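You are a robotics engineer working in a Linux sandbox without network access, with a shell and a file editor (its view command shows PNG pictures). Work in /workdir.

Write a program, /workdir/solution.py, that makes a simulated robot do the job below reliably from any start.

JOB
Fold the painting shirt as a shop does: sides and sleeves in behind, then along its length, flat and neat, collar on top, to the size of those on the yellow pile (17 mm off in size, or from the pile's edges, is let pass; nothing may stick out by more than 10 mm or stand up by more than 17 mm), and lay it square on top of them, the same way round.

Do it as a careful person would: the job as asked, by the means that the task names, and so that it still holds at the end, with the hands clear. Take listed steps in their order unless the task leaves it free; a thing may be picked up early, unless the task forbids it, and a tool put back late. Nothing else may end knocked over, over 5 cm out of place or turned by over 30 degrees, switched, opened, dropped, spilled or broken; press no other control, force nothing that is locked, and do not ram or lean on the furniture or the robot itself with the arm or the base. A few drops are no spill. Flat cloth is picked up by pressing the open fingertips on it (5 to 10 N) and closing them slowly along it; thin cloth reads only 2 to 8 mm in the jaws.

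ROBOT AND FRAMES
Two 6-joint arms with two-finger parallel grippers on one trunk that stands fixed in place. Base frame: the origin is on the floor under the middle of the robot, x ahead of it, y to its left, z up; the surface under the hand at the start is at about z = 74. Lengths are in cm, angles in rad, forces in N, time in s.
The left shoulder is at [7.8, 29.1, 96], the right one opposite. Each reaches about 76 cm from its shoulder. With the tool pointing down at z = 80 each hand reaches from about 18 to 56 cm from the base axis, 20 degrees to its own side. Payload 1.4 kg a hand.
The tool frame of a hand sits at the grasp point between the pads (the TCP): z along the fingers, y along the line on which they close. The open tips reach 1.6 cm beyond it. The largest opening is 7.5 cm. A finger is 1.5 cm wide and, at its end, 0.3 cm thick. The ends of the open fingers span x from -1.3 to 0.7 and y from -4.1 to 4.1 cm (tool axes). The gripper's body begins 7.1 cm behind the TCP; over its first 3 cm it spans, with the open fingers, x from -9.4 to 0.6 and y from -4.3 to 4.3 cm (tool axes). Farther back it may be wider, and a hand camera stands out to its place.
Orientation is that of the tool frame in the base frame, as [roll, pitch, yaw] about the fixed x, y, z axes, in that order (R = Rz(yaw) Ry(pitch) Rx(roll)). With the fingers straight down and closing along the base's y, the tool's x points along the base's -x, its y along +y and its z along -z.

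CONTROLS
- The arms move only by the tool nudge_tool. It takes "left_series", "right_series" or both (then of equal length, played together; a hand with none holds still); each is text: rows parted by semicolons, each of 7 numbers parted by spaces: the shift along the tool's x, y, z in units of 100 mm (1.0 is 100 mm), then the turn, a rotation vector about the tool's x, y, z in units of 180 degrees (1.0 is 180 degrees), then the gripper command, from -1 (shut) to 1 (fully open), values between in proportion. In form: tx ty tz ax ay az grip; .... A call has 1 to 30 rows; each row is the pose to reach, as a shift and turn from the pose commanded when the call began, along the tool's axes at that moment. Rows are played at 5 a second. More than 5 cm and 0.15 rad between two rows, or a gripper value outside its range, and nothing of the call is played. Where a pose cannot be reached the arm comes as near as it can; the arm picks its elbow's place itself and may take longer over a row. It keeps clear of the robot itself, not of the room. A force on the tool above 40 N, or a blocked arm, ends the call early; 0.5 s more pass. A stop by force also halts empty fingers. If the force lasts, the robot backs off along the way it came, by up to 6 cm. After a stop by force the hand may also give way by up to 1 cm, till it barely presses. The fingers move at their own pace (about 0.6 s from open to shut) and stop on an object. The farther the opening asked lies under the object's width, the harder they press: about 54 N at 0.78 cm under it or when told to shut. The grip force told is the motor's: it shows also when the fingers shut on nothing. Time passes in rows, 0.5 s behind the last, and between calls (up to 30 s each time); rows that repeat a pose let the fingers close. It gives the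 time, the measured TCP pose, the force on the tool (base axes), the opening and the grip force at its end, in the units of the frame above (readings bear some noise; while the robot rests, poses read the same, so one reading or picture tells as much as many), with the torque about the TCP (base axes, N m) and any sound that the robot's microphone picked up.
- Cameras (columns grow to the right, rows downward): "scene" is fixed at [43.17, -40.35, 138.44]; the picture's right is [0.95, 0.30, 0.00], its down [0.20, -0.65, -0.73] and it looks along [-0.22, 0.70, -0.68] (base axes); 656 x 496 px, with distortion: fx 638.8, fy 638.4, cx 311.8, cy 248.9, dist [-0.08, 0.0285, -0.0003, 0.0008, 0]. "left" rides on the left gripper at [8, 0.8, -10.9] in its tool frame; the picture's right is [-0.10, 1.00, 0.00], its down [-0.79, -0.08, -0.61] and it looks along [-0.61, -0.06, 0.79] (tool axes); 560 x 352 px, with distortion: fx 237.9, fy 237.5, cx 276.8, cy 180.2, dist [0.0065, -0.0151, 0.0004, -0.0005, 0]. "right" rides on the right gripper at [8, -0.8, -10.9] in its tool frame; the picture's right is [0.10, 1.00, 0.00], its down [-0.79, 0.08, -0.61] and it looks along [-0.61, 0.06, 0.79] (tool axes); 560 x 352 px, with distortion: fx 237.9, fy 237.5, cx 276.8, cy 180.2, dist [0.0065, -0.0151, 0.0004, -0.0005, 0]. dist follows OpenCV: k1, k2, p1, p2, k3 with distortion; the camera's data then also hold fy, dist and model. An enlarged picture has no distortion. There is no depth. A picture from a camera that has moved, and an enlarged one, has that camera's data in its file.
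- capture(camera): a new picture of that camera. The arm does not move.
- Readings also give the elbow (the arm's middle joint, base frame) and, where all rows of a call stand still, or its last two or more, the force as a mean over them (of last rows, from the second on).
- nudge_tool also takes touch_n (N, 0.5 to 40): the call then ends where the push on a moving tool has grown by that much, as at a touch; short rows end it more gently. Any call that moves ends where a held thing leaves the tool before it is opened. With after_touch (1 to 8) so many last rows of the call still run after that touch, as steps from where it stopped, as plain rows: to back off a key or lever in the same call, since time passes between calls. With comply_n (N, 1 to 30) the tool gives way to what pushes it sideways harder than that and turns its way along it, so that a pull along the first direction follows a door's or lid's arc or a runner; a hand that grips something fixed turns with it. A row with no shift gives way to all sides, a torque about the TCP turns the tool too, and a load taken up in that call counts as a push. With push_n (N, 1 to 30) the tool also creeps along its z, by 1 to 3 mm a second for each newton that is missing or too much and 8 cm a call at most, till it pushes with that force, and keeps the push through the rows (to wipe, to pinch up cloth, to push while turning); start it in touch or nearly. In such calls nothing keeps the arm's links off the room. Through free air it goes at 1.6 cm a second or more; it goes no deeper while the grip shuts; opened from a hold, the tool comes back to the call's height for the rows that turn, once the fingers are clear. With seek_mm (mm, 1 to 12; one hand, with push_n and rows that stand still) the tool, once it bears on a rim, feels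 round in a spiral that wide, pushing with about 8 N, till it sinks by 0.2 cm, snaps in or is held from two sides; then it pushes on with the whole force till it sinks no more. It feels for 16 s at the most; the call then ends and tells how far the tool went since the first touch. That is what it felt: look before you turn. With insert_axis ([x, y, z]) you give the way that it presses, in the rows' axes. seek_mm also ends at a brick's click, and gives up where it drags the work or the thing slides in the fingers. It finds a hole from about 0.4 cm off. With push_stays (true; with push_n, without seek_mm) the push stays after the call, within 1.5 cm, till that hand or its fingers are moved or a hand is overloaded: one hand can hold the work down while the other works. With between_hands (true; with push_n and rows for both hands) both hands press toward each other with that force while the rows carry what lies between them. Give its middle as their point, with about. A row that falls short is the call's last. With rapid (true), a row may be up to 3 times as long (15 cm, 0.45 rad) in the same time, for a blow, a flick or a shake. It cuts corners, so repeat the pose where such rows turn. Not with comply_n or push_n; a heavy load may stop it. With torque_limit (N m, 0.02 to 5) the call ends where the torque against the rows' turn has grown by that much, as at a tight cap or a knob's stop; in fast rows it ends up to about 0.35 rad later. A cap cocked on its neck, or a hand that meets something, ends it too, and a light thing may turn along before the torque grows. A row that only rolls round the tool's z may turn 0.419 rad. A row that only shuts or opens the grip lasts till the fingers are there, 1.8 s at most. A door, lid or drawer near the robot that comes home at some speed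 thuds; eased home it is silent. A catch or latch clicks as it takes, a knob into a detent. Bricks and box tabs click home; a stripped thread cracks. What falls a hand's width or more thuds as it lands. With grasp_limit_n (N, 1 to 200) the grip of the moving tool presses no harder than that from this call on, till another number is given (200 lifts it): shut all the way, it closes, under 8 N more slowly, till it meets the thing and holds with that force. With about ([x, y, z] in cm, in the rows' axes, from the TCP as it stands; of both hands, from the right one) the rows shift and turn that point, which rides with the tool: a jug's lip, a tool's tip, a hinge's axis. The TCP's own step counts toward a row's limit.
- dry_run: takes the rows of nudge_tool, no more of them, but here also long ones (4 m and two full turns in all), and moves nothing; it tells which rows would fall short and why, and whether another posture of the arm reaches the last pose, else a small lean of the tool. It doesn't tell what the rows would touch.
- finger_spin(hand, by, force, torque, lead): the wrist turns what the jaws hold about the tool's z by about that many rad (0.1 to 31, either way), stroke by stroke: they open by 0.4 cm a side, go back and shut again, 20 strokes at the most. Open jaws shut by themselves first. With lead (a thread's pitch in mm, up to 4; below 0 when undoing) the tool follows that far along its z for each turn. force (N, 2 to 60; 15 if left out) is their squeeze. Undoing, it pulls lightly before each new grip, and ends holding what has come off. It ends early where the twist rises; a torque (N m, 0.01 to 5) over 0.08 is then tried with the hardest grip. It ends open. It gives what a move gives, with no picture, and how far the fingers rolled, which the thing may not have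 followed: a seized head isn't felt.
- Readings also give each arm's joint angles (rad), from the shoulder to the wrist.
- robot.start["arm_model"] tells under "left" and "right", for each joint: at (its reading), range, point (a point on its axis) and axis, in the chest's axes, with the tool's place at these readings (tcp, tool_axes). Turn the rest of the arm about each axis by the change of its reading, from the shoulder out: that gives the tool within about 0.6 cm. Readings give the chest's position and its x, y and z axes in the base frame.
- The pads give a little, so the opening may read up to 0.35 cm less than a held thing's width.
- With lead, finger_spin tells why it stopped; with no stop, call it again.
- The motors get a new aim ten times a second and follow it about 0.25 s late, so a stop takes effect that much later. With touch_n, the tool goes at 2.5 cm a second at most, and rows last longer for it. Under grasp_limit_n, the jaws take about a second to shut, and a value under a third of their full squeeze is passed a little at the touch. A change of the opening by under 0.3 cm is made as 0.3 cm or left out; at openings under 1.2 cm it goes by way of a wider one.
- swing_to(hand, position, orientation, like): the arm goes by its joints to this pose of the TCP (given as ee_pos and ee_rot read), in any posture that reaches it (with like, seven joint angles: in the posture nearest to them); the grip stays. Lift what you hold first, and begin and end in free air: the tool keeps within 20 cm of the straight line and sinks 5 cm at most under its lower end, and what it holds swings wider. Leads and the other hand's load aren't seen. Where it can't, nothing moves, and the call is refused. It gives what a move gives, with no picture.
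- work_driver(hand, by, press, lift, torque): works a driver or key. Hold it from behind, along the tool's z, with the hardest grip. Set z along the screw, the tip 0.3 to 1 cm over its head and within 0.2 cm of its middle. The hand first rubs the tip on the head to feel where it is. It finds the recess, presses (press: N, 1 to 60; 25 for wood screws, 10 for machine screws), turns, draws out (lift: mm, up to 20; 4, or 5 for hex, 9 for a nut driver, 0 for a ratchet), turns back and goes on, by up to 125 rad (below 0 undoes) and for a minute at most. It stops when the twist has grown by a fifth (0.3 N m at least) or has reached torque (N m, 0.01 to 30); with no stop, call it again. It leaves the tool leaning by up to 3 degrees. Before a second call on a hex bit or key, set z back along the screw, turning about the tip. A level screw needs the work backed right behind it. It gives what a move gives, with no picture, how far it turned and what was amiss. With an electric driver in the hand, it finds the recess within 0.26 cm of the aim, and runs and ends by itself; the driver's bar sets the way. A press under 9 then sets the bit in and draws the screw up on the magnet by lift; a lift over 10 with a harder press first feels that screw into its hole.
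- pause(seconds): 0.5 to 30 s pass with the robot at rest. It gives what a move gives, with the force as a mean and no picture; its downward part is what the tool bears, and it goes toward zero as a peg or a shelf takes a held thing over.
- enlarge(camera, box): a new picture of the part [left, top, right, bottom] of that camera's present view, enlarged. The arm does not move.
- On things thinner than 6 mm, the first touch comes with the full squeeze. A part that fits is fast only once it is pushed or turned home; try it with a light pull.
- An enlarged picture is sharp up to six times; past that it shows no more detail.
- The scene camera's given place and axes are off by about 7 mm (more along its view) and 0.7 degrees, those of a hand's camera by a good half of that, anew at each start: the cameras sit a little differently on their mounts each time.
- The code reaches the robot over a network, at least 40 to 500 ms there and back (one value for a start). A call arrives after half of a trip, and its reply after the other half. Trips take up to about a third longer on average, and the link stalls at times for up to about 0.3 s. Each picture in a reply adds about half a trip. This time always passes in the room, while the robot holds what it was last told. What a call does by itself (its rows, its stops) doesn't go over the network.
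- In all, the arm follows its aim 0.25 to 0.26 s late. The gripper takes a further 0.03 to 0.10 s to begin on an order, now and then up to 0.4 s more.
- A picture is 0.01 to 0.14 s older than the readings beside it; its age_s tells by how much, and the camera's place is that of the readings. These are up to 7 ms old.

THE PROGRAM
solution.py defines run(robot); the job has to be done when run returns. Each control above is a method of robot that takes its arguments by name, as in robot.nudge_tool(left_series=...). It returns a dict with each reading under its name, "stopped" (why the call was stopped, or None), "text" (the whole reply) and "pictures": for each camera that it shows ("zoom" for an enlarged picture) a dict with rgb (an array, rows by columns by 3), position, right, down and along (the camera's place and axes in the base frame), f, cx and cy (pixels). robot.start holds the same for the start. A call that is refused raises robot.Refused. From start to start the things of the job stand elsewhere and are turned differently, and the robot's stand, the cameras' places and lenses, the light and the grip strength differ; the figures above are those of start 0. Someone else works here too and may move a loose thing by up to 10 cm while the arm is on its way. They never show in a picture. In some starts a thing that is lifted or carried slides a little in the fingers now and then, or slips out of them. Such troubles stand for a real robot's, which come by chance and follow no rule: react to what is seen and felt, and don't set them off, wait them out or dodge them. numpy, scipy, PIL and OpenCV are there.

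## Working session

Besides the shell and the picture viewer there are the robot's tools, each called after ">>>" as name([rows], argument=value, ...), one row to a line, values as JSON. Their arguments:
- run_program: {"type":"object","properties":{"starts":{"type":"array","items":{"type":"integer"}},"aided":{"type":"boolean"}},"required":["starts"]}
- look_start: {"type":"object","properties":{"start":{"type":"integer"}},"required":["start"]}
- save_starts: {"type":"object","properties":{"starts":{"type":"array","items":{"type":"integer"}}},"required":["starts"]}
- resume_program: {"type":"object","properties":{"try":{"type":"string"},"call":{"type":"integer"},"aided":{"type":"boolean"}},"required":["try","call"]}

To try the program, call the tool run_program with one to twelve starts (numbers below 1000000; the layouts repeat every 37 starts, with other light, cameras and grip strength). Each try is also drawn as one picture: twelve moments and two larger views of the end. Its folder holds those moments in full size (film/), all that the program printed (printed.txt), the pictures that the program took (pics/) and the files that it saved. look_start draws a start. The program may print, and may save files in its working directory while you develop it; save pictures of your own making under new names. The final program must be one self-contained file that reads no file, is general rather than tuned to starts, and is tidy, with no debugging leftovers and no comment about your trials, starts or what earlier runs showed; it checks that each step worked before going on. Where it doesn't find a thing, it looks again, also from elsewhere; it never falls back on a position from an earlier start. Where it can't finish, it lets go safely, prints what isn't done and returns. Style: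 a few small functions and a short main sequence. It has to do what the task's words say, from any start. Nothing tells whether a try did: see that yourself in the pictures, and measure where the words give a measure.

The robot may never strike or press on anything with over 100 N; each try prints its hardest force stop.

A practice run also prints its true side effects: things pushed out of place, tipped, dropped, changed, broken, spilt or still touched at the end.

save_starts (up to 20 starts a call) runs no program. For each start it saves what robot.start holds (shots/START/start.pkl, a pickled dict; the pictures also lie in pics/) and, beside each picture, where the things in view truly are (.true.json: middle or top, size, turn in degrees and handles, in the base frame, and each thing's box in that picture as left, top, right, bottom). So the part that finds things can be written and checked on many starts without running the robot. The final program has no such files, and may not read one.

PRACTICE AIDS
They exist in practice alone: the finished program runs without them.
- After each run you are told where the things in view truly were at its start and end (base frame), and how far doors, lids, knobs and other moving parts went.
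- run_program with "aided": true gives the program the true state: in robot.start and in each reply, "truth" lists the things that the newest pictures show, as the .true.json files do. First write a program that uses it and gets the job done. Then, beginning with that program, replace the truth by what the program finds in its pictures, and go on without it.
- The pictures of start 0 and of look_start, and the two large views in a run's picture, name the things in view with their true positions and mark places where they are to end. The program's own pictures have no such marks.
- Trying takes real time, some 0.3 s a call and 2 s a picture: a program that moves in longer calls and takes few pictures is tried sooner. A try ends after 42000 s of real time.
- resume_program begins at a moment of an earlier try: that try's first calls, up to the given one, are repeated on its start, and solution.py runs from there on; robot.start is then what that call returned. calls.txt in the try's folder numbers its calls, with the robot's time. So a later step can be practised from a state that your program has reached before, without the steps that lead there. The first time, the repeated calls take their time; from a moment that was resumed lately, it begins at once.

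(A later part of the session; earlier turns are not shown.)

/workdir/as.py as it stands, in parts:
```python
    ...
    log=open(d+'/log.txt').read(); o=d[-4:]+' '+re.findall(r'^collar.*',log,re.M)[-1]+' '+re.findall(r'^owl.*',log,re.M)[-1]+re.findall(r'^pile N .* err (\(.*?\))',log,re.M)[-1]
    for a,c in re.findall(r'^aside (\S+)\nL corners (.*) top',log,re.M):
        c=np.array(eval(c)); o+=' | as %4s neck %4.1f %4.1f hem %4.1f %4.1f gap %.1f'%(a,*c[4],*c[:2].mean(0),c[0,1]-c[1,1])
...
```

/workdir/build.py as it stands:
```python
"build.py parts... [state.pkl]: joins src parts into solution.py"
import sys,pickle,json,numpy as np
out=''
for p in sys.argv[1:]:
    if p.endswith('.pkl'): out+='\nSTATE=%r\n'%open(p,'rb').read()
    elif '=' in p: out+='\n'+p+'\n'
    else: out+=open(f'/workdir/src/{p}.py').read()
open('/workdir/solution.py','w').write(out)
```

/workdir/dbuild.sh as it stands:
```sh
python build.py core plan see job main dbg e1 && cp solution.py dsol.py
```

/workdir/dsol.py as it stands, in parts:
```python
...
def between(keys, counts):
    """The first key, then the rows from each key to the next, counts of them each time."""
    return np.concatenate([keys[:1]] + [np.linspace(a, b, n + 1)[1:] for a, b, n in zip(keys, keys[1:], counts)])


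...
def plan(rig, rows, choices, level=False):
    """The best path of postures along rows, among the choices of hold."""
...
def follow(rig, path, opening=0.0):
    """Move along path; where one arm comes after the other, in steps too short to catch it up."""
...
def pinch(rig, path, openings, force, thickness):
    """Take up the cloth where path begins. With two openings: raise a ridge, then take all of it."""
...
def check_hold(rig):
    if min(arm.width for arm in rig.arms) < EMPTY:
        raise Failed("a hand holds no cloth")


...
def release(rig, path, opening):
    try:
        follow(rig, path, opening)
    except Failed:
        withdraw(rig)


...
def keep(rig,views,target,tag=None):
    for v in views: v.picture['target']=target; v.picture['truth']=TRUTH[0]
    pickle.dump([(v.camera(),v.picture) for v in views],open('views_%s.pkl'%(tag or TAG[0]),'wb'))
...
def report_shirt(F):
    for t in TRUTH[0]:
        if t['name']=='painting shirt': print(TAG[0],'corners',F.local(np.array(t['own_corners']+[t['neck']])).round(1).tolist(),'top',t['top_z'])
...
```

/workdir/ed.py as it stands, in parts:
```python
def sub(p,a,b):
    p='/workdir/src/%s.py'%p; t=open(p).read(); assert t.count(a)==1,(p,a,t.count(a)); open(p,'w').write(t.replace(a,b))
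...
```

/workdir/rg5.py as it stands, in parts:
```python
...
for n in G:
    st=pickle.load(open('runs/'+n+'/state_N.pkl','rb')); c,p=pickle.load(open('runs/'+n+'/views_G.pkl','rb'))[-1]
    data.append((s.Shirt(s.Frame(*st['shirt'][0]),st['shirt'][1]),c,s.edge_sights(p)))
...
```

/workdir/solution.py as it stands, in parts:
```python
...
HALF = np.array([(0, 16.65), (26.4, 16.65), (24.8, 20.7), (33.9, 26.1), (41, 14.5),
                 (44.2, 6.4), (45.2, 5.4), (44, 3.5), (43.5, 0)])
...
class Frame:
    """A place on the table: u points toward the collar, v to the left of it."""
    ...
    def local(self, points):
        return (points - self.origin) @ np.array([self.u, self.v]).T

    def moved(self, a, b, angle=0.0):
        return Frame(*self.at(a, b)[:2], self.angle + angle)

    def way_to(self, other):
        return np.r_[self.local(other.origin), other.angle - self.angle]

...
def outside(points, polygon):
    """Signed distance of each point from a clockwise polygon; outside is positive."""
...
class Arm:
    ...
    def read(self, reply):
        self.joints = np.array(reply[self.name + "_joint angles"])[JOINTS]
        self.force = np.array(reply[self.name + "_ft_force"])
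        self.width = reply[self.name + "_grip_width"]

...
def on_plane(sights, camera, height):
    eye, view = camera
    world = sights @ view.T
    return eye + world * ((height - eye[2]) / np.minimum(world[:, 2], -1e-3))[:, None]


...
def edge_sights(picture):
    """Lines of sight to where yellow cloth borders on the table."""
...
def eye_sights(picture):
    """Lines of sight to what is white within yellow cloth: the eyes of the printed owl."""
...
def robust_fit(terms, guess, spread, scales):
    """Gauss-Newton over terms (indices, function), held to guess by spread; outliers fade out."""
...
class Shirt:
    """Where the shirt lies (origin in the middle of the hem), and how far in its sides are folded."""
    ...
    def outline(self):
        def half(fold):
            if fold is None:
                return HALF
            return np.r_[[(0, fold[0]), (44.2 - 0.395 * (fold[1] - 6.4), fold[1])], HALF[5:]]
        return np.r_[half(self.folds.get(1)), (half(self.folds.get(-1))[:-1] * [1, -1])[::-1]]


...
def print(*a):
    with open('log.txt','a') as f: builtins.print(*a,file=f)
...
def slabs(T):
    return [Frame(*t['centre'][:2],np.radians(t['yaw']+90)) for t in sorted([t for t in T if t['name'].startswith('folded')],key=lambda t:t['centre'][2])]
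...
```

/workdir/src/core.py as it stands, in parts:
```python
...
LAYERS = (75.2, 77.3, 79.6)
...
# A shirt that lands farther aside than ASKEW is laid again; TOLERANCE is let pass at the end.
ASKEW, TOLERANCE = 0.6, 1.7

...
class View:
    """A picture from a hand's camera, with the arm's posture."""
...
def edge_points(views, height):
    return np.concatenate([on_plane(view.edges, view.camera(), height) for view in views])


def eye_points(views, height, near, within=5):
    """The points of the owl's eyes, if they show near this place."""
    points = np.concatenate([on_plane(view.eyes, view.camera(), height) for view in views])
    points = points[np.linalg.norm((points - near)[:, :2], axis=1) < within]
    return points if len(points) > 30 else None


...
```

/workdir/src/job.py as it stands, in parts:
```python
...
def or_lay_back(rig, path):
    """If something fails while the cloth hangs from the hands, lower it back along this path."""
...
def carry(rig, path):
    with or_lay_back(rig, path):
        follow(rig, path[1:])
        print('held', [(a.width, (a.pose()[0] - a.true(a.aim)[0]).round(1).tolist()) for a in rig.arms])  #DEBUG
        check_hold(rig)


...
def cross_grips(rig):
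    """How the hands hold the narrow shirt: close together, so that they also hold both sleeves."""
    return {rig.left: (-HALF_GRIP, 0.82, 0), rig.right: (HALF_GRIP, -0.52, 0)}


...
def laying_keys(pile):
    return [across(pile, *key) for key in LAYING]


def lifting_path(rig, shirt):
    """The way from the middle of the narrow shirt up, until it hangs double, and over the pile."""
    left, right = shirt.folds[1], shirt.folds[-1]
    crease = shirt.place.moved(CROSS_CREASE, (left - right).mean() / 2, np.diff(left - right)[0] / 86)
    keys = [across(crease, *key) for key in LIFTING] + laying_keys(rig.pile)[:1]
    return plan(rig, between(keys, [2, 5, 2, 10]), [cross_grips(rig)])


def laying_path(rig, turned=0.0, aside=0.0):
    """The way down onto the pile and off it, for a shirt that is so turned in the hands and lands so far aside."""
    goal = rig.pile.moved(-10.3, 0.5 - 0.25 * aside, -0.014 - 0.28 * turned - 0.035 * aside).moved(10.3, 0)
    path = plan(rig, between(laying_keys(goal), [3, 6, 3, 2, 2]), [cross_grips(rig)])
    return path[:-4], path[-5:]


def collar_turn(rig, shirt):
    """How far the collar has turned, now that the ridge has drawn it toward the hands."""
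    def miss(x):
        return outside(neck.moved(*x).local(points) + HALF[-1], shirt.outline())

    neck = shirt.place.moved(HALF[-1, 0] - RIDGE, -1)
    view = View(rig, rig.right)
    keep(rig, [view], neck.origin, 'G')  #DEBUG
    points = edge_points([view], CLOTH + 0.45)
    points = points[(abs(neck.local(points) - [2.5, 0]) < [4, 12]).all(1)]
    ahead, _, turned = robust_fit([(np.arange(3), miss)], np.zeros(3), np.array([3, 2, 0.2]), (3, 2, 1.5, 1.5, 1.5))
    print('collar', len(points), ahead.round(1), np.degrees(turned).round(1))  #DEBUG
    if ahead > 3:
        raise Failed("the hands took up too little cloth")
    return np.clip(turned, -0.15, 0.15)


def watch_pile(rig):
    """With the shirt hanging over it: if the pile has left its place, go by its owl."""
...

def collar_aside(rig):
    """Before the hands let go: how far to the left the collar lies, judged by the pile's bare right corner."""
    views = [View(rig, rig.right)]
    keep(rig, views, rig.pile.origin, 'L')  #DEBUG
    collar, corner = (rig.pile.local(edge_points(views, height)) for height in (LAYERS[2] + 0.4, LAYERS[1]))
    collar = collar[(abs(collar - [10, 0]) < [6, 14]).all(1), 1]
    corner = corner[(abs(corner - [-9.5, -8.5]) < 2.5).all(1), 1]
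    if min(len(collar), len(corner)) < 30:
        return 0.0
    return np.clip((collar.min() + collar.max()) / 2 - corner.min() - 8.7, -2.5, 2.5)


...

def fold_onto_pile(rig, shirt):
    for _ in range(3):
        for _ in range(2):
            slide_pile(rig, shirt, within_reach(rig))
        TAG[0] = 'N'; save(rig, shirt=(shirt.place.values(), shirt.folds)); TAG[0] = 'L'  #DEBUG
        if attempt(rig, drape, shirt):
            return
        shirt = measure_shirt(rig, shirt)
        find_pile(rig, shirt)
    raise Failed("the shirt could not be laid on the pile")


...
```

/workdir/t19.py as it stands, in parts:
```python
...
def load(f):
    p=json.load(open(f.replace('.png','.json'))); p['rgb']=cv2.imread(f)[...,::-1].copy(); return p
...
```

>>> resume_program(try="072_start1193", call=137, aided=true)

```text
start 1193: the program ran to its end; ended at 221 s after 13 calls; force stops 0; side effects: sh pile was pushed out of place; picture: runs/075_start1193/film.png
truly, at the start (base frame, cm): painting shirt middle [44.8, 6.5, 74.2], its own corners (two of the hem, then the upper outer ends) [[23.1, 25.0, 74.2], [20.4, -8.2, 74.2], [54.2, -19.5, 74.3], [58.3, 30.8, 74.3]], the middle of its top edge [65.0, 4.9, 74.2], 100% lying open; folded painting shirt middle [33.3, -33.7, 77.1], turned -81.0 degrees; folded painting shirt middle [34.4, -32.6, 75.0], turned -84.0 degrees
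truly, at the end (base frame, cm): painting shirt middle [31.3, -26.7, 79.7], its own corners (two of the hem, then the upper outer ends) [[40.9, -25.7, 78.6], [39.6, -31.2, 78.6], [35.0, -24.6, 79.4], [34.1, -33.1, 80.1]], the middle of its top edge [42.3, -29.6, 78.3], 24% lying open; folded painting shirt middle [32.9, -27.5, 77.1], turned -94.0 degrees; folded painting shirt middle [33.9, -27.6, 75.0], turned -94.0 degrees
```

```bash
cd /workdir && d=runs/$(ls runs | tail -1); echo $d; tail -3 $d/log.txt
```

```text
runs/075_start1193
0 [[-6.6, 9.7], [-7.7, -6.9], [9.0, 8.1], [8.2, -9.2]] 85.8 [([-6.2, 3.3], 82.7, 0.76), ([-5.9, -3.4], 80.8, 0.64)]
r [[-9.0, 9.4], [-11.6, -5.7], [9.6, 7.5], [8.3, -9.1]] 82.3 [([-7.7, 8.1], 89.2, 5.96), ([-7.3, -7.3], 88.3, 6.0)]
z [[-9.0, 9.4], [-11.6, -5.7], [9.6, 7.5], [8.3, -9.1]] 82.3 [([-6.4, 65.0], 96.8, 5.96), ([-1.7, -10.4], 96.8, 7.52)]
```

```bash
cd /workdir && ls -t *.py | head -14 | tr '\n' ' '; echo; cat rg7.py; cat lv2.py | head -40; for r in 04{5,6,7,8,9} 05{0,1,2,3,4,5,6,7,8,9} 06{0,1,2,3,4,5,6}; do d=$(ls -d runs/${r}_* | head -1); echo $r $(ls -d runs/${r}_* | wc -l) $(ls $d | grep views | sed 's/views_//;s/.pkl//' | tr '\n' ' ') $(grep -h "rig.pile.moved(-10\|goal = rig.pile" $d/solution.py | cut -c1-130); done
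```

```text
solution.py as.py dsol.py fr.py fw.py t22.py rg5.py dold.py t21.py mock.py rg7.py rg6.py tr.py t20.py 
import sys,glob,pickle,re,numpy as np,dsol as s
R=[]
for run in sys.argv[1:]:
  for d in sorted(glob.glob(f'/workdir/runs/{run}_*')):
    try: cam,p=pickle.load(open(d+'/views_L.pkl','rb'))[-1]; T=pickle.load(open(d+'/views_E.pkl','rb'))[0][1]['truth']
    except Exception: continue
    st=pickle.load(open(d+'/state_N.pkl','rb')); P=s.Frame(*st['pile'])
    t=[t for t in T if t['name']=='painting shirt'][0]; F=s.slabs(T)[-1]
    c=F.local(np.array(t['corners'])); c=c[np.argsort(np.arctan2(c[:,1],c[:,0]))][[3,0,2,1]]; o=F.local(np.array(t['own_corners']+[t['neck']]))
    tl=[t for t in p['truth'] if t['name']=='painting shirt'][0]; ol=F.local(np.array(tl['own_corners']+[tl['neck']]))
    e=s.edge_sights(p); q=P.local(s.on_plane(e,cam,80)); q=q[(q[:,0]>4)&(q[:,0]<16)&(abs(q[:,1])<14)]
    ey=P.local(s.on_plane(s.eye_sights(p),cam,80)); ey=ey[np.linalg.norm(ey,axis=1)<6]
    w,v=np.linalg.eigh(np.cov(ey.T)); ang=np.degrees(np.arctan(-v[0,1]/v[1,1]))
    z=P.local(s.on_plane(e,cam,77.3)); pr=z[(z[:,0]<-7)&(z[:,0]>-12)&(abs(z[:,1]+8.5)<2.5)]; pn=z[(abs(z[:,0]+11)<2.5)&(abs(z[:,1]+2)<4)]
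    r=dict(top=c[2:,1].mean(),neck=o[4,1],fold=c[:2,1].mean(),an=o[4,0],af=c[:2,0].mean(),hem=o[:2,1].mean(),neckL=ol[4,1],anL=ol[4,0],hemL=ol[:2,1].mean(),r=q[:,1].min(),l=q[:,1].max(),far=np.median(q[abs(q[:,1])<4,0]),ea=ey[:,0].mean(),eb=ey[:,1].mean(),ang=ang,pr=pr[:,1].min() if len(pr) else -8.8,pn=np.median(pn[:,0]) if len(pn)>10 else -11,cam=P.local(cam[0])[0],mid=F.local(np.array(t['centre']))[1])
    r['c']=(r['r']+r['l'])/2; r['as']=r['c']-r['pr']-8.5; r['tn']=(r['top']+r['neck']+.5)/2; r['np']=len(pr); R.append(r)
    if abs(r['as'])>.7 or abs(r['tn'])>1.3: print(d[-13:],' '.join('%s %.1f'%(k,r[k]) for k in 'as tn top neck fold mid hem c pr np ang'.split()))
def reg(y,*xs):
    X=np.array([[r[x] for x in xs]+[1] for r in R]); Y=np.array([r[y] for r in R]); m=X.mean(0); m[-1]=0; X=X-m; w=np.linalg.lstsq(X,Y,rcond=None)[0]; e=np.sqrt(((Y-X@w)**2).sum()/(len(Y)-len(w))); se=e*np.sqrt(np.diag(np.linalg.inv(X.T@X)))
    print(y,'sd %.2f -> %.2f:'%(Y.std(),e),'%.2f'%w[-1],*['%+.2f(%.2f)*(%s-%.1f)'%(a,b,c,d) for a,b,c,d in zip(w,se,xs,m)])
reg('tn','as'); reg('tn','as','ang'); reg('mid','as'); reg('fold','as'); reg('hem','as'); reg('tn','c','pr','eb','ang'); reg('as'); print(sorted(r['np'] for r in R))
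"lv2.py RUN: right hand's view before the release, rectified on the pile"
import sys,glob,pickle,cv2,numpy as np,re,dsol as s
from fin import rect
ims=[]
for f in sorted(glob.glob(f'/workdir/runs/{sys.argv[1]}_*/views_L.pkl')):
    d=f.rsplit('/',1)[0]; V=pickle.load(open(f,'rb')); st=pickle.load(open(d+'/state_N.pkl','rb')); F=s.Frame(*st['pile'])
    k=8; h=16; im=rect(*V[-1],F,80,k,h).copy(); cv2.putText(im,d[-4:],(2,12),0,.45,(0,0,255),1)
    cv2.rectangle(im,(int((h-1-9.45)*k),int((h-11.45)*k)),(int((h-1+9.45)*k),int((h+11.45)*k)),(0,0,255)); ims.append(im); print(d[-4:],F.local(V[-1][0][0]).round(1),V[-1][0][0][2].round(1),end='; ')
ims+=[ims[0]*0]*(-len(ims)%6)
cv2.imwrite('pics/G.png',np.vstack([np.hstack(ims[i:i+6]) for i in range(0,len(ims),6)]))
045 12 A B C E L N P
046 12 A B C E L N P
047 12 A B C D E L N P
048 12
049 12 A B C E L N P S T
050 12
051 12
052 12
053 12 A B C D E H0 H1 H2 H3 H4 H5 L0 L1 L2 L3 L4 L5 N P
054 12 A B C D E G L N P
055 1
056 1
057 1 C L
058 1 C L
059 12 A B C E F G L N P
060 12 A B C E F G L N P
061 12 A B E G H L N P
062 12 A B C D E G H L N P
063 12 A B E G H L N P goal = rig.pile.moved(-10.3, 0.5, -0.025 - 0.45 D.pkl D3.pkl ab.py all.sh as.py bl.py build.py cen.py common.py cor.py cr.py crop.py dbuild.sh dif.py dold.py dp.py dsol.py ed.py ex.pkl ex.py fa.py fin.py final.py fr.py ft.py fw.pkl fw.py g1.py g2.py ga.pkl ga.py gv.py held.py hv.npy hv.py kin.py la.py lean.py lean.txt lean2.py lv.py lv2.py m0.txt m1.txt m2.txt m3.txt mkstate32.py mkviews.py mock.py mont.py off.py old pb.py pics pl.py q.sh raw.py reg.py reg.txt reg2.py reg3.py rel.py rg.py rg2.py rg3.py rg4.py rg5.py rg6.py rg7.py rl.py runs sc.py seq.py shots side.py sk2.py skew.npy skew.py sn.py solution.py sq.sh sq1.sh src st36.pkl start0 summ.py sz.py t1.py t10.py t11.py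 t12.py t13.py t14.py t15.py t16.py t17.py t18.py t19.py t2.py t20.py t21.py t22.py t4.py t5.py t6.py t7.py t8.py t9.py tab.pkl tab.py tops.sh tr.py un.py undef.py vis.py wb.npy wb.py wb2.py wb3.py wr.py wr2.py turned).moved(10.3, 0)
064 12 goal = rig.pile.moved(-10.3, 0.5, -0.025 - 0.45 D.pkl D3.pkl ab.py all.sh as.py bl.py build.py cen.py common.py cor.py cr.py crop.py dbuild.sh dif.py dold.py dp.py dsol.py ed.py ex.pkl ex.py fa.py fin.py final.py fr.py ft.py fw.pkl fw.py g1.py g2.py ga.pkl ga.py gv.py held.py hv.npy hv.py kin.py la.py lean.py lean.txt lean2.py lv.py lv2.py m0.txt m1.txt m2.txt m3.txt mkstate32.py mkviews.py mock.py mont.py off.py old pb.py pics pl.py q.sh raw.py reg.py reg.txt reg2.py reg3.py rel.py rg.py rg2.py rg3.py rg4.py rg5.py rg6.py rg7.py rl.py runs sc.py seq.py shots side.py sk2.py skew.npy skew.py sn.py solution.py sq.sh sq1.sh src st36.pkl start0 summ.py sz.py t1.py t10.py t11.py t12.py t13.py t14.py t15.py t16.py t17.py t18.py t19.py t2.py t20.py t21.py t22.py t4.py t5.py t6.py t7.py t8.py t9.py tab.pkl tab.py tops.sh tr.py un.py undef.py vis.py wb.npy wb.py wb2.py wb3.py wr.py wr2.py turned).moved(10.3, 0)
065 12 A B E G H H2 L N P goal = rig.pile.moved(-10.3, 0.65 - 0.25 D.pkl D3.pkl ab.py all.sh as.py bl.py build.py cen.py common.py cor.py cr.py crop.py dbuild.sh dif.py dold.py dp.py dsol.py ed.py ex.pkl ex.py fa.py fin.py final.py fr.py ft.py fw.pkl fw.py g1.py g2.py ga.pkl ga.py gv.py held.py hv.npy hv.py kin.py la.py lean.py lean.txt lean2.py lv.py lv2.py m0.txt m1.txt m2.txt m3.txt mkstate32.py mkviews.py mock.py mont.py off.py old pb.py pics pl.py q.sh raw.py reg.py reg.txt reg2.py reg3.py rel.py rg.py rg2.py rg3.py rg4.py rg5.py rg6.py rg7.py rl.py runs sc.py seq.py shots side.py sk2.py skew.npy skew.py sn.py solution.py sq.sh sq1.sh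 src st36.pkl start0 summ.py sz.py t1.py t10.py t11.py t12.py t13.py t14.py t15.py t16.py t17.py t18.py t19.py t2.py t20.py t21.py t22.py t4.py t5.py t6.py t7.py t8.py t9.py tab.pkl tab.py tops.sh tr.py un.py undef.py vis.py wb.npy wb.py wb2.py wb3.py wr.py wr2.py aside, -0.022 - 0.45 D.pkl D3.pkl ab.py all.sh as.py bl.py build.py cen.py common.py cor.py cr.py crop.py dbuild.sh dif.py dold.py dp.py dsol.py ed.py ex.pkl ex.py fa.py fin.py final.py fr.py ft.py fw.pkl fw.py g1.py g2.py ga.pkl ga.py gv.py held.py hv.npy hv.py kin.py la.py lean.py lean.txt lean2.py lv.py lv2.py m0.txt m1.txt m2.txt m3.txt mkstate32.py mkviews.py mock.py mont.py off.py old pb.py pics pl.py q.sh raw.py reg.py reg.txt reg2.py reg3.py rel.py rg.py rg2.py rg3.py rg4.py rg5.py rg6.py rg7.py rl.py runs sc.py seq.py shots side.py sk2.py skew.npy skew.py sn.py solution.py sq.sh sq1.sh src st36.pkl start0 summ.py sz.py t1.py t10.py t11.py t12.py t13.py t14.py t15.py t16.py t17.py t18.py t19.py t2.py t20.py t21.py t22.py t4.py t5.py t6.py t7.py t8.py t9.py tab.pkl tab.py tops.sh tr.py un.py undef.py vis.py wb.npy wb.py wb2.py wb3.py wr.py wr2.py turned - 0.025 D.pkl D3.pkl ab.py all.sh as.py bl.py build.py cen.py common.py cor.py cr.py crop.py dbuild.sh dif.py dold.py dp.py dsol.py ed.py ex.pkl ex.py fa.py fin.py final.py fr.py ft.py fw.pkl fw.py g1.py g2.py ga.pkl ga.py gv.py held.py hv.npy hv.py kin.py la.py lean.py lean.txt lean2.py lv.py lv2.py m0.txt m1.txt m2.txt m3.txt mkstate32.py mkviews.py mock.py mont.py off.py old pb.py pics pl.py q.sh raw.py reg.py reg.txt reg2.py reg3.py rel.py rg.py rg2.py rg3.py rg4.py rg5.py rg6.py rg7.py rl.py runs sc.py seq.py shots side.py sk2.py skew.npy skew.py sn.py solution.py sq.sh sq1.sh src st36.pkl start0 summ.py sz.py t1.py t10.py t11.py t12.py t13.py t14.py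 t15.py t16.py t17.py t18.py t19.py t2.py t20.py t21.py t22.py t4.py t5.py t6.py t7.py t8.py t9.py tab.pkl tab.py tops.sh tr.py un.py undef.py vis.py wb.npy wb.py wb2.py wb3.py wr.py wr2.py aside).moved(10.3, 0)
066 12 A B E G H H2 L N P goal = rig.pile.moved(-10.3, 0.65 - 0.25 D.pkl D3.pkl ab.py all.sh as.py bl.py build.py cen.py common.py cor.py cr.py crop.py dbuild.sh dif.py dold.py dp.py dsol.py ed.py ex.pkl ex.py fa.py fin.py final.py fr.py ft.py fw.pkl fw.py g1.py g2.py ga.pkl ga.py gv.py held.py hv.npy hv.py kin.py la.py lean.py lean.txt lean2.py lv.py lv2.py m0.txt m1.txt m2.txt m3.txt mkstate32.py mkviews.py mock.py mont.py off.py old pb.py pics pl.py q.sh raw.py reg.py reg.txt reg2.py reg3.py rel.py rg.py rg2.py rg3.py rg4.py rg5.py rg6.py rg7.py rl.py runs sc.py seq.py shots side.py sk2.py skew.npy skew.py sn.py solution.py sq.sh sq1.sh src st36.pkl start0 summ.py sz.py t1.py t10.py t11.py t12.py t13.py t14.py t15.py t16.py t17.py t18.py t19.py t2.py t20.py t21.py t22.py t4.py t5.py t6.py t7.py t8.py t9.py tab.pkl tab.py tops.sh tr.py un.py undef.py vis.py wb.npy wb.py wb2.py wb3.py wr.py wr2.py aside, -0.022 - 0.45 D.pkl D3.pkl ab.py all.sh as.py bl.py build.py cen.py common.py cor.py cr.py crop.py dbuild.sh dif.py dold.py dp.py dsol.py ed.py ex.pkl ex.py fa.py fin.py final.py fr.py ft.py fw.pkl fw.py g1.py g2.py ga.pkl ga.py gv.py held.py hv.npy hv.py kin.py la.py lean.py lean.txt lean2.py lv.py lv2.py m0.txt m1.txt m2.txt m3.txt mkstate32.py mkviews.py mock.py mont.py off.py old pb.py pics pl.py q.sh raw.py reg.py reg.txt reg2.py reg3.py rel.py rg.py rg2.py rg3.py rg4.py rg5.py rg6.py rg7.py rl.py runs sc.py seq.py shots side.py sk2.py skew.npy skew.py sn.py solution.py sq.sh sq1.sh src st36.pkl start0 summ.py sz.py t1.py t10.py t11.py t12.py t13.py t14.py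 t15.py t16.py t17.py t18.py t19.py t2.py t20.py t21.py t22.py t4.py t5.py t6.py t7.py t8.py t9.py tab.pkl tab.py tops.sh tr.py un.py undef.py vis.py wb.npy wb.py wb2.py wb3.py wr.py wr2.py turned - 0.025 D.pkl D3.pkl ab.py all.sh as.py bl.py build.py cen.py common.py cor.py cr.py crop.py dbuild.sh dif.py dold.py dp.py dsol.py ed.py ex.pkl ex.py fa.py fin.py final.py fr.py ft.py fw.pkl fw.py g1.py g2.py ga.pkl ga.py gv.py held.py hv.npy hv.py kin.py la.py lean.py lean.txt lean2.py lv.py lv2.py m0.txt m1.txt m2.txt m3.txt mkstate32.py mkviews.py mock.py mont.py off.py old pb.py pics pl.py q.sh raw.py reg.py reg.txt reg2.py reg3.py rel.py rg.py rg2.py rg3.py rg4.py rg5.py rg6.py rg7.py rl.py runs sc.py seq.py shots side.py sk2.py skew.npy skew.py sn.py solution.py sq.sh sq1.sh src st36.pkl start0 summ.py sz.py t1.py t10.py t11.py t12.py t13.py t14.py t15.py t16.py t17.py t18.py t19.py t2.py t20.py t21.py t22.py t4.py t5.py t6.py t7.py t8.py t9.py tab.pkl tab.py tops.sh tr.py un.py undef.py vis.py wb.npy wb.py wb2.py wb3.py wr.py wr2.py aside).moved(10.3, 0)
```

```bash
cd /workdir && export OMP_NUM_THREADS=1 && bash dbuild.sh && cat > rg8.py <<'E'
import sys,glob,pickle,re,numpy as np,dsol as s
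R=[]
for run in sys.argv[1:]:
  for d in sorted(glob.glob(f'/workdir/runs/{run}_*')):
    if d[-4:]=='5154': continue
    try: cam,p=pickle.load(open(d+'/views_L.pkl','rb'))[-1]; T=pickle.load(open(d+'/views_E.pkl','rb'))[0][1]['truth']; cg,pg=pickle.load(open(d+'/views_G.pkl','rb'))[-1]
    except Exception: continue
    st=pickle.load(open(d+'/state_N.pkl','rb')); P=s.Frame(*st['pile']); log=open(d+'/log.txt').read(); src=open(d+'/solution.py').read()
    g=re.findall(r'goal = rig.pile(.moved\(-10.*)',src)
    if g:
        turned=np.clip(np.radians(float(re.findall(r'^collar.* (\S+)$',log,re.M)[-1])),-.15,.15); A=re.findall(r'^aside (\S+)',log,re.M); aside=float(A[0]) if len(A)>1 else 0
        G=eval('P'+g[0])
    else: G=P
    t=[t for t in T if t['name']=='painting shirt'][0]; F=s.slabs(T)[-1]; FL=(s.slabs(p['truth']) or [F])[-1]
    F2=F.moved(*P.way_to(G))
    c=F2.local(np.array(t['corners'])); c=c[np.argsort(np.arctan2(c[:,1],c[:,0]))][[3,0,2,1]]; o=F2.local(np.array(t['own_corners']+[t['neck']]))
    e=s.edge_sights(p); q=G.local(s.on_plane(e,cam,80)); q=q[(q[:,0]>4)&(q[:,0]<16)&(abs(q[:,1])<14)]
    ey=G.local(s.on_plane(s.eye_sights(p),cam,80)); ey=ey[np.linalg.norm(ey,axis=1)<6]
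    w,v=np.linalg.eigh(np.cov(ey.T)); ang=np.degrees(np.arctan(-v[0,1]/v[1,1]))
    z=P.local(s.on_plane(e,cam,77.3)); pr=z[(z[:,0]<-7)&(z[:,0]>-12)&(abs(z[:,1]+8.5)<2.5)]; pn=z[(abs(z[:,0]+11)<2.5)&(abs(z[:,1]+2)<4)]
    sh=s.Shirt(s.Frame(*st['shirt'][0]),st['shirt'][1]); pts=s.on_plane(s.edge_sights(pg),cg,s.CLOTH+.45)
    neck=sh.place.moved(s.HALF[-1,0]-s.RIDGE,-1); a=pts[(abs(neck.local(pts)-[2.5,0])<[4,12]).all(1)]
    x=s.robust_fit([(np.arange(3),lambda x:s.outside(neck.moved(*x).local(a)+s.HALF[-1],sh.outline()))],np.zeros(3),np.array([3,2,.2]),(3,2,1.5,1.5,1.5))
    hm=sh.place.moved(s.RIDGE,0); a=pts[(abs(hm.local(pts)+[1,0])<[5,12]).all(1)]
    y=s.robust_fit([(np.arange(3),lambda x:s.outside(hm.moved(*x).local(a),sh.outline()))],np.zeros(3),np.array([3,2,.2]),(3,2,1.5,1.5,1.5))
    r=dict(n=d[-13:],top=c[2:,1].mean(),neck=o[4,1],fold=c[:2,1].mean(),an=o[4,0],af=c[:2,0].mean(),hem=o[:2,1].mean(),fa=np.degrees((c[1,0]-c[0,0])/17),ta=np.degrees((c[3,0]-c[2,0])/17),r=q[:,1].min(),l=q[:,1].max(),far=np.median(q[abs(q[:,1])<4,0]),ea=ey[:,0].mean(),eb=ey[:,1].mean(),ang=ang,pr=pr[:,1].min() if len(pr) else -8.8,pn=np.median(pn[:,0]) if len(pn)>10 else -11,mid=F2.local(np.array(t['centre']))[1],turn=np.degrees(x[2]),ga=x[0],gb=x[1],hturn=np.degrees(y[2]),ha=y[0],hb=y[1],perr=FL.way_to(P)[1],gap=o[0,1]-o[1,1],old=float(not g))
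    r['c']=(r['r']+r['l'])/2; r['as']=r['c']-r['pr']-8.7; r['tn']=(r['top']+r['neck']+.3)/2; r['rot']=np.degrees((r['tn']-r['fold'])/20); R.append(r)
pickle.dump(R,open('R8.pkl','wb'))
E
cat > rq.py <<'E'
import pickle,numpy as np
R=pickle.load(open('R8.pkl','rb'))
def reg(y,*xs):
    X=np.array([[r[x] for x in xs]+[1] for r in R]); Y=np.array([r[y] for r in R]); m=X.mean(0); m[-1]=0; X=X-m; w=np.linalg.lstsq(X,Y,rcond=None)[0]; e=np.sqrt(((Y-X@w)**2).sum()/(len(Y)-len(w))); se=e*np.sqrt(np.diag(np.linalg.inv(X.T@X)))
    print(y,'sd %.2f -> %.2f:'%(Y.std(),e),'%.2f'%w[-1],*['%+.2f(%.2f)*(%s%+.1f)'%(a,b,c,-d) for a,b,c,d in zip(w,se,xs,m)])
E
python rg8.py 059 060 061 062 063 065 066; python - <<'E'
from rq import *
print(len(R))
for y in 'tn fold hem fa ta rot'.split():
    reg(y,'old','turn','hturn'); reg(y,'old','c','pr'); reg(y,'old','turn','hturn','c','pr','eb','ang')
E
```

```text
82
tn sd 0.89 -> 0.79: -0.04 +0.04(0.18)*(old-0.6) +0.12(0.02)*(turn-1.2) -0.03(0.02)*(hturn+1.7)
tn sd 0.89 -> 0.72: -0.04 -0.09(0.17)*(old-0.6) +0.91(0.16)*(c+0.3) -0.96(0.28)*(pr+8.8)
tn sd 0.89 -> 0.53: -0.04 -0.20(0.12)*(old-0.6) +0.08(0.02)*(turn-1.2) -0.06(0.02)*(hturn+1.7) +0.41(0.14)*(c+0.3) -0.94(0.21)*(pr+8.8) +0.59(0.10)*(eb+0.2) +0.02(0.01)*(ang-5.1)
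fold sd 0.51 -> 0.50: -0.30 +0.24(0.11)*(old-0.6) -0.02(0.02)*(turn-1.2) +0.02(0.01)*(hturn+1.7)
fold sd 0.51 -> 0.47: -0.30 +0.15(0.11)*(old-0.6) -0.05(0.11)*(c+0.3) -0.66(0.18)*(pr+8.8)
fold sd 0.51 -> 0.47: -0.30 +0.16(0.11)*(old-0.6) -0.02(0.02)*(turn-1.2) +0.02(0.01)*(hturn+1.7) -0.08(0.12)*(c+0.3) -0.69(0.18)*(pr+8.8) +0.10(0.09)*(eb+0.2) -0.00(0.01)*(ang-5.1)
hem sd 1.08 -> 1.04: 0.29 -0.22(0.24)*(old-0.6) +0.08(0.03)*(turn-1.2) -0.07(0.03)*(hturn+1.7)
hem sd 1.08 -> 1.10: 0.29 -0.16(0.25)*(old-0.6) +0.04(0.25)*(c+0.3) -0.23(0.43)*(pr+8.8)
hem sd 1.08 -> 1.02: 0.29 -0.16(0.24)*(old-0.6) +0.11(0.04)*(turn-1.2) -0.05(0.03)*(hturn+1.7) +0.31(0.27)*(c+0.3) +0.03(0.40)*(pr+8.8) -0.39(0.19)*(eb+0.2) -0.02(0.01)*(ang-5.1)
fa sd 3.16 -> 3.15: 0.44 -0.26(0.72)*(old-0.6) +0.19(0.10)*(turn-1.2) -0.09(0.09)*(hturn+1.7)
fa sd 3.16 -> 3.03: 0.44 -0.25(0.69)*(old-0.6) +2.24(0.68)*(c+0.3) -0.04(1.17)*(pr+8.8)
fa sd 3.16 -> 2.99: 0.44 -0.52(0.70)*(old-0.6) +0.14(0.10)*(turn-1.2) -0.16(0.09)*(hturn+1.7) +1.72(0.78)*(c+0.3) +0.17(1.17)*(pr+8.8) +0.92(0.57)*(eb+0.2) -0.00(0.03)*(ang-5.1)
ta sd 3.91 -> 3.36: 2.25 -0.70(0.76)*(old-0.6) +0.56(0.10)*(turn-1.2) -0.24(0.10)*(hturn+1.7)
ta sd 3.91 -> 3.77: 2.25 -0.64(0.86)*(old-0.6) +2.57(0.85)*(c+0.3) -0.70(1.46)*(pr+8.8)
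ta sd 3.91 -> 3.19: 2.25 -0.67(0.75)*(old-0.6) +0.45(0.11)*(turn-1.2) -0.24(0.10)*(hturn+1.7) +2.27(0.83)*(c+0.3) -0.21(1.25)*(pr+8.8) -0.99(0.60)*(eb+0.2) +0.05(0.04)*(ang-5.1)
rot sd 2.99 -> 2.66: 0.75 -0.58(0.61)*(old-0.6) +0.40(0.08)*(turn-1.2) -0.12(0.08)*(hturn+1.7)
rot sd 2.99 -> 2.70: 0.75 -0.69(0.62)*(old-0.6) +2.76(0.61)*(c+0.3) -0.85(1.04)*(pr+8.8)
rot sd 2.99 -> 2.26: 0.75 -1.02(0.53)*(old-0.6) +0.27(0.08)*(turn-1.2) -0.21(0.07)*(hturn+1.7) +1.40(0.59)*(c+0.3) -0.72(0.89)*(pr+8.8) +1.42(0.43)*(eb+0.2) +0.05(0.03)*(ang-5.1)
```

```bash
cd /workdir && python - <<'E'
from rq import *
for r in R: r['m']=(r['c']+r['eb'])/2; r['th']=r['turn']-r['hturn']
reg('tn','turn','eb','pr'); reg('tn','turn','eb','c','pr'); reg('tn','turn','hturn','eb','pr'); reg('tn','m','pr'); reg('tn','m','pr','th'); reg('tn','m','pr','th','gb','hb','ga','ha'); reg('tn','eb','l','r','pr','th')
reg('tn','th'); reg('tn','turn','hturn','gb','hb')
reg('hem','turn','hturn','gb','hb','ga','ha'); reg('hem','gap'); reg('hem','th','eb')
reg('an','old','far','pn','ea','ga'); reg('af','old','far','pn','ea','ga','ha')
reg('fold','pr','gb','hb','perr')
print(np.percentile([r['eb'] for r in R],[0,5,50,95,100]).round(1),np.percentile([r['pr'] for r in R],[0,5,50,95,100]).round(1))
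E
```

```text
tn sd 0.89 -> 0.62: -0.04 +0.10(0.02)*(turn-1.2) +0.62(0.10)*(eb+0.2) -0.93(0.23)*(pr+8.8)
tn sd 0.89 -> 0.58: -0.04 +0.09(0.02)*(turn-1.2) +0.47(0.10)*(eb+0.2) +0.50(0.14)*(c+0.3) -0.90(0.22)*(pr+8.8)
tn sd 0.89 -> 0.59: -0.04 +0.11(0.02)*(turn-1.2) -0.05(0.02)*(hturn+1.7) +0.68(0.10)*(eb+0.2) -0.86(0.23)*(pr+8.8)
tn sd 0.89 -> 0.66: -0.04 +1.09(0.15)*(m+0.2) -0.96(0.25)*(pr+8.8)
tn sd 0.89 -> 0.56: -0.04 +1.13(0.13)*(m+0.2) -0.80(0.21)*(pr+8.8) +0.07(0.01)*(th-2.9)
tn sd 0.89 -> 0.51: -0.04 +0.91(0.14)*(m+0.2) -1.04(0.21)*(pr+8.8) +0.09(0.02)*(th-2.9) +0.23(0.12)*(gb+0.2) -0.10(0.10)*(hb+0.3) +0.12(0.10)*(ga+0.2) -0.31(0.12)*(ha+0.9)
tn sd 0.89 -> 0.57: -0.04 +0.55(0.12)*(eb+0.2) +0.26(0.09)*(l-9.0) +0.32(0.12)*(r+9.6) -0.83(0.22)*(pr+8.8) +0.07(0.01)*(th-2.9)
tn sd 0.89 -> 0.83: -0.04 +0.07(0.02)*(th-2.9)
tn sd 0.89 -> 0.75: -0.04 +0.07(0.03)*(turn-1.2) -0.05(0.03)*(hturn+1.7) +0.42(0.16)*(gb+0.2) -0.18(0.17)*(hb+0.3)
hem sd 1.08 -> 0.98: 0.29 +0.05(0.04)*(turn-1.2) -0.07(0.05)*(hturn+1.7) +0.32(0.21)*(gb+0.2) +0.23(0.22)*(hb+0.3) +0.47(0.19)*(ga+0.2) -0.23(0.22)*(ha+0.9)
hem sd 1.08 -> 0.98: 0.29 +0.20(0.04)*(gap-5.8)
hem sd 1.08 -> 1.02: 0.29 +0.07(0.02)*(th-2.9) -0.28(0.17)*(eb+0.2)
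an sd 0.65 -> 0.48: 10.31 +0.10(0.11)*(old-0.6) -0.02(0.07)*(far-8.3) -0.58(0.27)*(pn+11.0) +0.54(0.09)*(ea-0.3) +0.15(0.09)*(ga+0.2)
af sd 0.52 -> 0.44: -10.28 -0.04(0.10)*(old-0.6) +0.10(0.07)*(far-8.3) -1.00(0.24)*(pn+11.0) +0.38(0.08)*(ea-0.3) -0.07(0.09)*(ga+0.2) -0.09(0.08)*(ha+0.9)
fold sd 0.51 -> 0.47: -0.30 -0.66(0.18)*(pr+8.8) -0.05(0.08)*(gb+0.2) -0.07(0.08)*(hb+0.3) +0.21(0.18)*(perr+0.1)
[-2.2 -1.1 -0.1  0.6  1.3] [-9.4 -9.2 -8.8 -8.3 -7.8]
```

```bash
cd /workdir && export OMP_NUM_THREADS=1 && cat ed.py && python - <<'E'
from ed import *
s=open('src/job.py').read()
a=s.index('def laying_path'); z=s.index('def collar_turn')
s=s[:a]+'''def laying_path(rig, goal):
    """The way down that lays the doubled shirt at goal, and the way off it."""
    path = plan(rig, between(laying_keys(goal), [3, 6, 3, 2, 2]), [cross_grips(rig)])
    return path[:-4], path[-5:]


def swung(place, aside, angle):
    """The place of a folded shirt, moved to its left and turned about its fold."""
    return place.moved(-10.3, aside, angle).moved(10.3, 0)


'''+s[z:]
a=s.index('def collar_aside'); z=s.index('def fold_onto_pile')
s=s[:a]+'''def landing(rig, goal):
    """Before the hands let go: how far to the left of their expected places the pile and the collar lie."""
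    views = [View(rig, rig.right)]
    keep(rig, views, rig.pile.origin, 'L')  #DEBUG
    corner = rig.pile.local(edge_points(views, LAYERS[1])) - [-9.5, -8.8]
    collar = goal.local(edge_points(views, LAYERS[2] + 0.4)) - [10, -0.3]
    corner, collar = corner[(abs(corner) < 2.5).all(1), 1], collar[(abs(collar) < [6, 14]).all(1), 1]
    eyes = eye_points(views, LAYERS[2] + 0.4, goal.origin, 6)
    if eyes is None or min(len(corner), len(collar)) < 30:
        return 0.0, 0.0
    middles = (collar.min() + collar.max()) / 2, goal.local(eyes.mean(0))[1] + 0.2
    return np.clip([corner.min(), np.mean(middles)], -2, 2)


def drape(rig, shirt):
    """Fold the shirt along its length and lay it on the pile; if it lands askew, lift and lay it again."""
    laying_path(rig, rig.pile)     # fails before the shirt is touched if the pile is out of reach
    lifting = lifting_path(rig, shirt)
    pinch(rig, lifting, openings=(6, 7.3), force=10, thickness=0.45)
    turned = collar_turn(rig, shirt)
    carry(rig, lifting)
    watch_pile(rig)
    goal = swung(rig.pile, 0.35, -0.008 - 0.28 * turned)
    with or_lay_back(rig, lifting):
        down, away = laying_path(rig, goal)
    follow(rig, down)
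    pile_aside, collar_aside = landing(rig, goal)
    print('aside %.1f,%.1f' % (pile_aside, collar_aside)); report_shirt(slabs(TRUTH[0])[-1])  #DEBUG
    if abs(collar_aside - pile_aside) > ASKEW:
        goal = swung(goal, 0.8 * pile_aside, -collar_aside / 20)
        again, away = laying_path(rig, goal)
        follow(rig, down[::-1])
        follow(rig, again)
        print('aside %.1f,%.1f' % tuple(landing(rig, goal))); report_shirt(slabs(TRUTH[0])[-1])  #DEBUG
    print('goal', *rig.pile.way_to(goal))  #DEBUG
    check_hold(rig)
    release(rig, away, 3)


'''+s[z:]
open('src/job.py','w').write(s)
sub('core','ASKEW, TOLERANCE = 0.6, 1.7','ASKEW, TOLERANCE = 0.5, 1.7')
t=open('rg8.py').read()
t=t.replace("    else: G=P\n","    else: G=P\n    if '\\ngoal ' in log: g=1; G=P.moved(*map(float,re.findall(r'^goal (.*)',log,re.M)[-1].split()))\n")
open('rg8.py','w').write(t)
E
bash dbuild.sh; cat > t23.py <<'E'
import glob,pickle,numpy as np,dsol as s
out=[]
for d in sorted(glob.glob('runs/06[0-2]_*')):
    cam,p=pickle.load(open(d+'/views_L.pkl','rb'))[-1]; st=pickle.load(open(d+'/state_N.pkl','rb'))
    class V:
        def __init__(v,*a): v.edges,v.eyes=s.edge_sights(p),s.eye_sights(p)
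        def camera(v): return cam
    class R: pile=s.Frame(*st['pile']); right=None
    s.View=V; s.keep=lambda *a:0; out.append(s.landing(R,R.pile))
print(np.round(out,1).tolist(),np.mean(out,0))
E
python t23.py; python mock.py 24 2>&1 | tail -5
```

```text
def sub(p,a,b):
    p='/workdir/src/%s.py'%p; t=open(p).read(); assert t.count(a)==1,(p,a,t.count(a)); open(p,'w').write(t.replace(a,b))
def cut(p,a,z,b):
    p='/workdir/src/%s.py'%p; t=open(p).read(); i=t.index(a); j=t.index(z,i) if z else len(t); open(p,'w').write(t[:i]+b+t[j:])
[[0.0, 0.1], [-0.1, -0.1], [0.7, 0.3], [-0.2, 0.2], [-0.5, -0.2], [0.1, 0.9], [-0.6, 0.4], [0.2, -0.3], [-0.0, 0.5], [-0.1, -0.5], [0.4, -0.5], [-0.2, -0.4], [-0.1, -0.4], [-0.3, -0.0], [-0.6, 0.3], [-0.2, -0.2], [-0.2, -0.2], [0.0, -0.1], [-0.2, -0.5], [-0.3, 0.1], [-0.2, 0.6], [-0.3, 0.7], [-0.3, 0.6], [-0.3, 0.5], [-0.2, -0.1], [-0.3, -0.1], [0.6, -0.7], [0.3, 0.1], [-0.1, 0.0], [-0.1, -0.3], [0.0, -0.4], [-0.2, 0.1], [-0.1, -0.0], [-0.4, 0.5], [-0.1, 0.3], [0.4, 0.1]] [-0.09581937  0.04308052]
                            ~~~~~~~~~~~^^^^^^^^^^^^^^^^^^
  File "/workdir/dsol.py", line 425, in edge_points
    return np.concatenate([on_plane(view.edges, view.camera(), height) for view in views])
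                                    ^^^^^^^^^^
AttributeError: 'int' object has no attribute 'edges'
```

```bash
cd /workdir && export OMP_NUM_THREADS=1 && grep -n "collar_aside" mock.py | cut -c1-250; sed -i 's/s\.collar_aside=lambda[^;]*/s.landing=lambda *a:(0.5,-2.0)/' mock.py; python mock.py 24 26 2>&1 | tail -5 | cut -c1-300
```

```text
40:s.print=pr; s.collar_turn=lambda *a:0.05; s.collar_aside=lambda *a:-1.5

 24 0.8/1.2@9 g4 | 0.9/1.4@9 g5 | push to (31.0 -29.4 -8) | 0.0/0.0@0 | push to (31.8 -22.4 -5) | 0.0/0.0@0 | 0.0/0.7@14 g8 | 0.6/0.6@0 g5 | 0.0/0.9@14 g8 | 0.0/0.4@13 g8 | 0.0/0.1@6 | 
 26 1.3/1.5@5 g3 | 1.0/1.5@9 g5 | push to (31.7 -33.7 -3) | 0.0/0.0@0 | 0.0/0.6@13 g8 | 0.6/0.6@0 g5 | 0.0/0.7@13 g8 | 0.0/0.5@13 g8 | 0.0/0.1@7 | 
```

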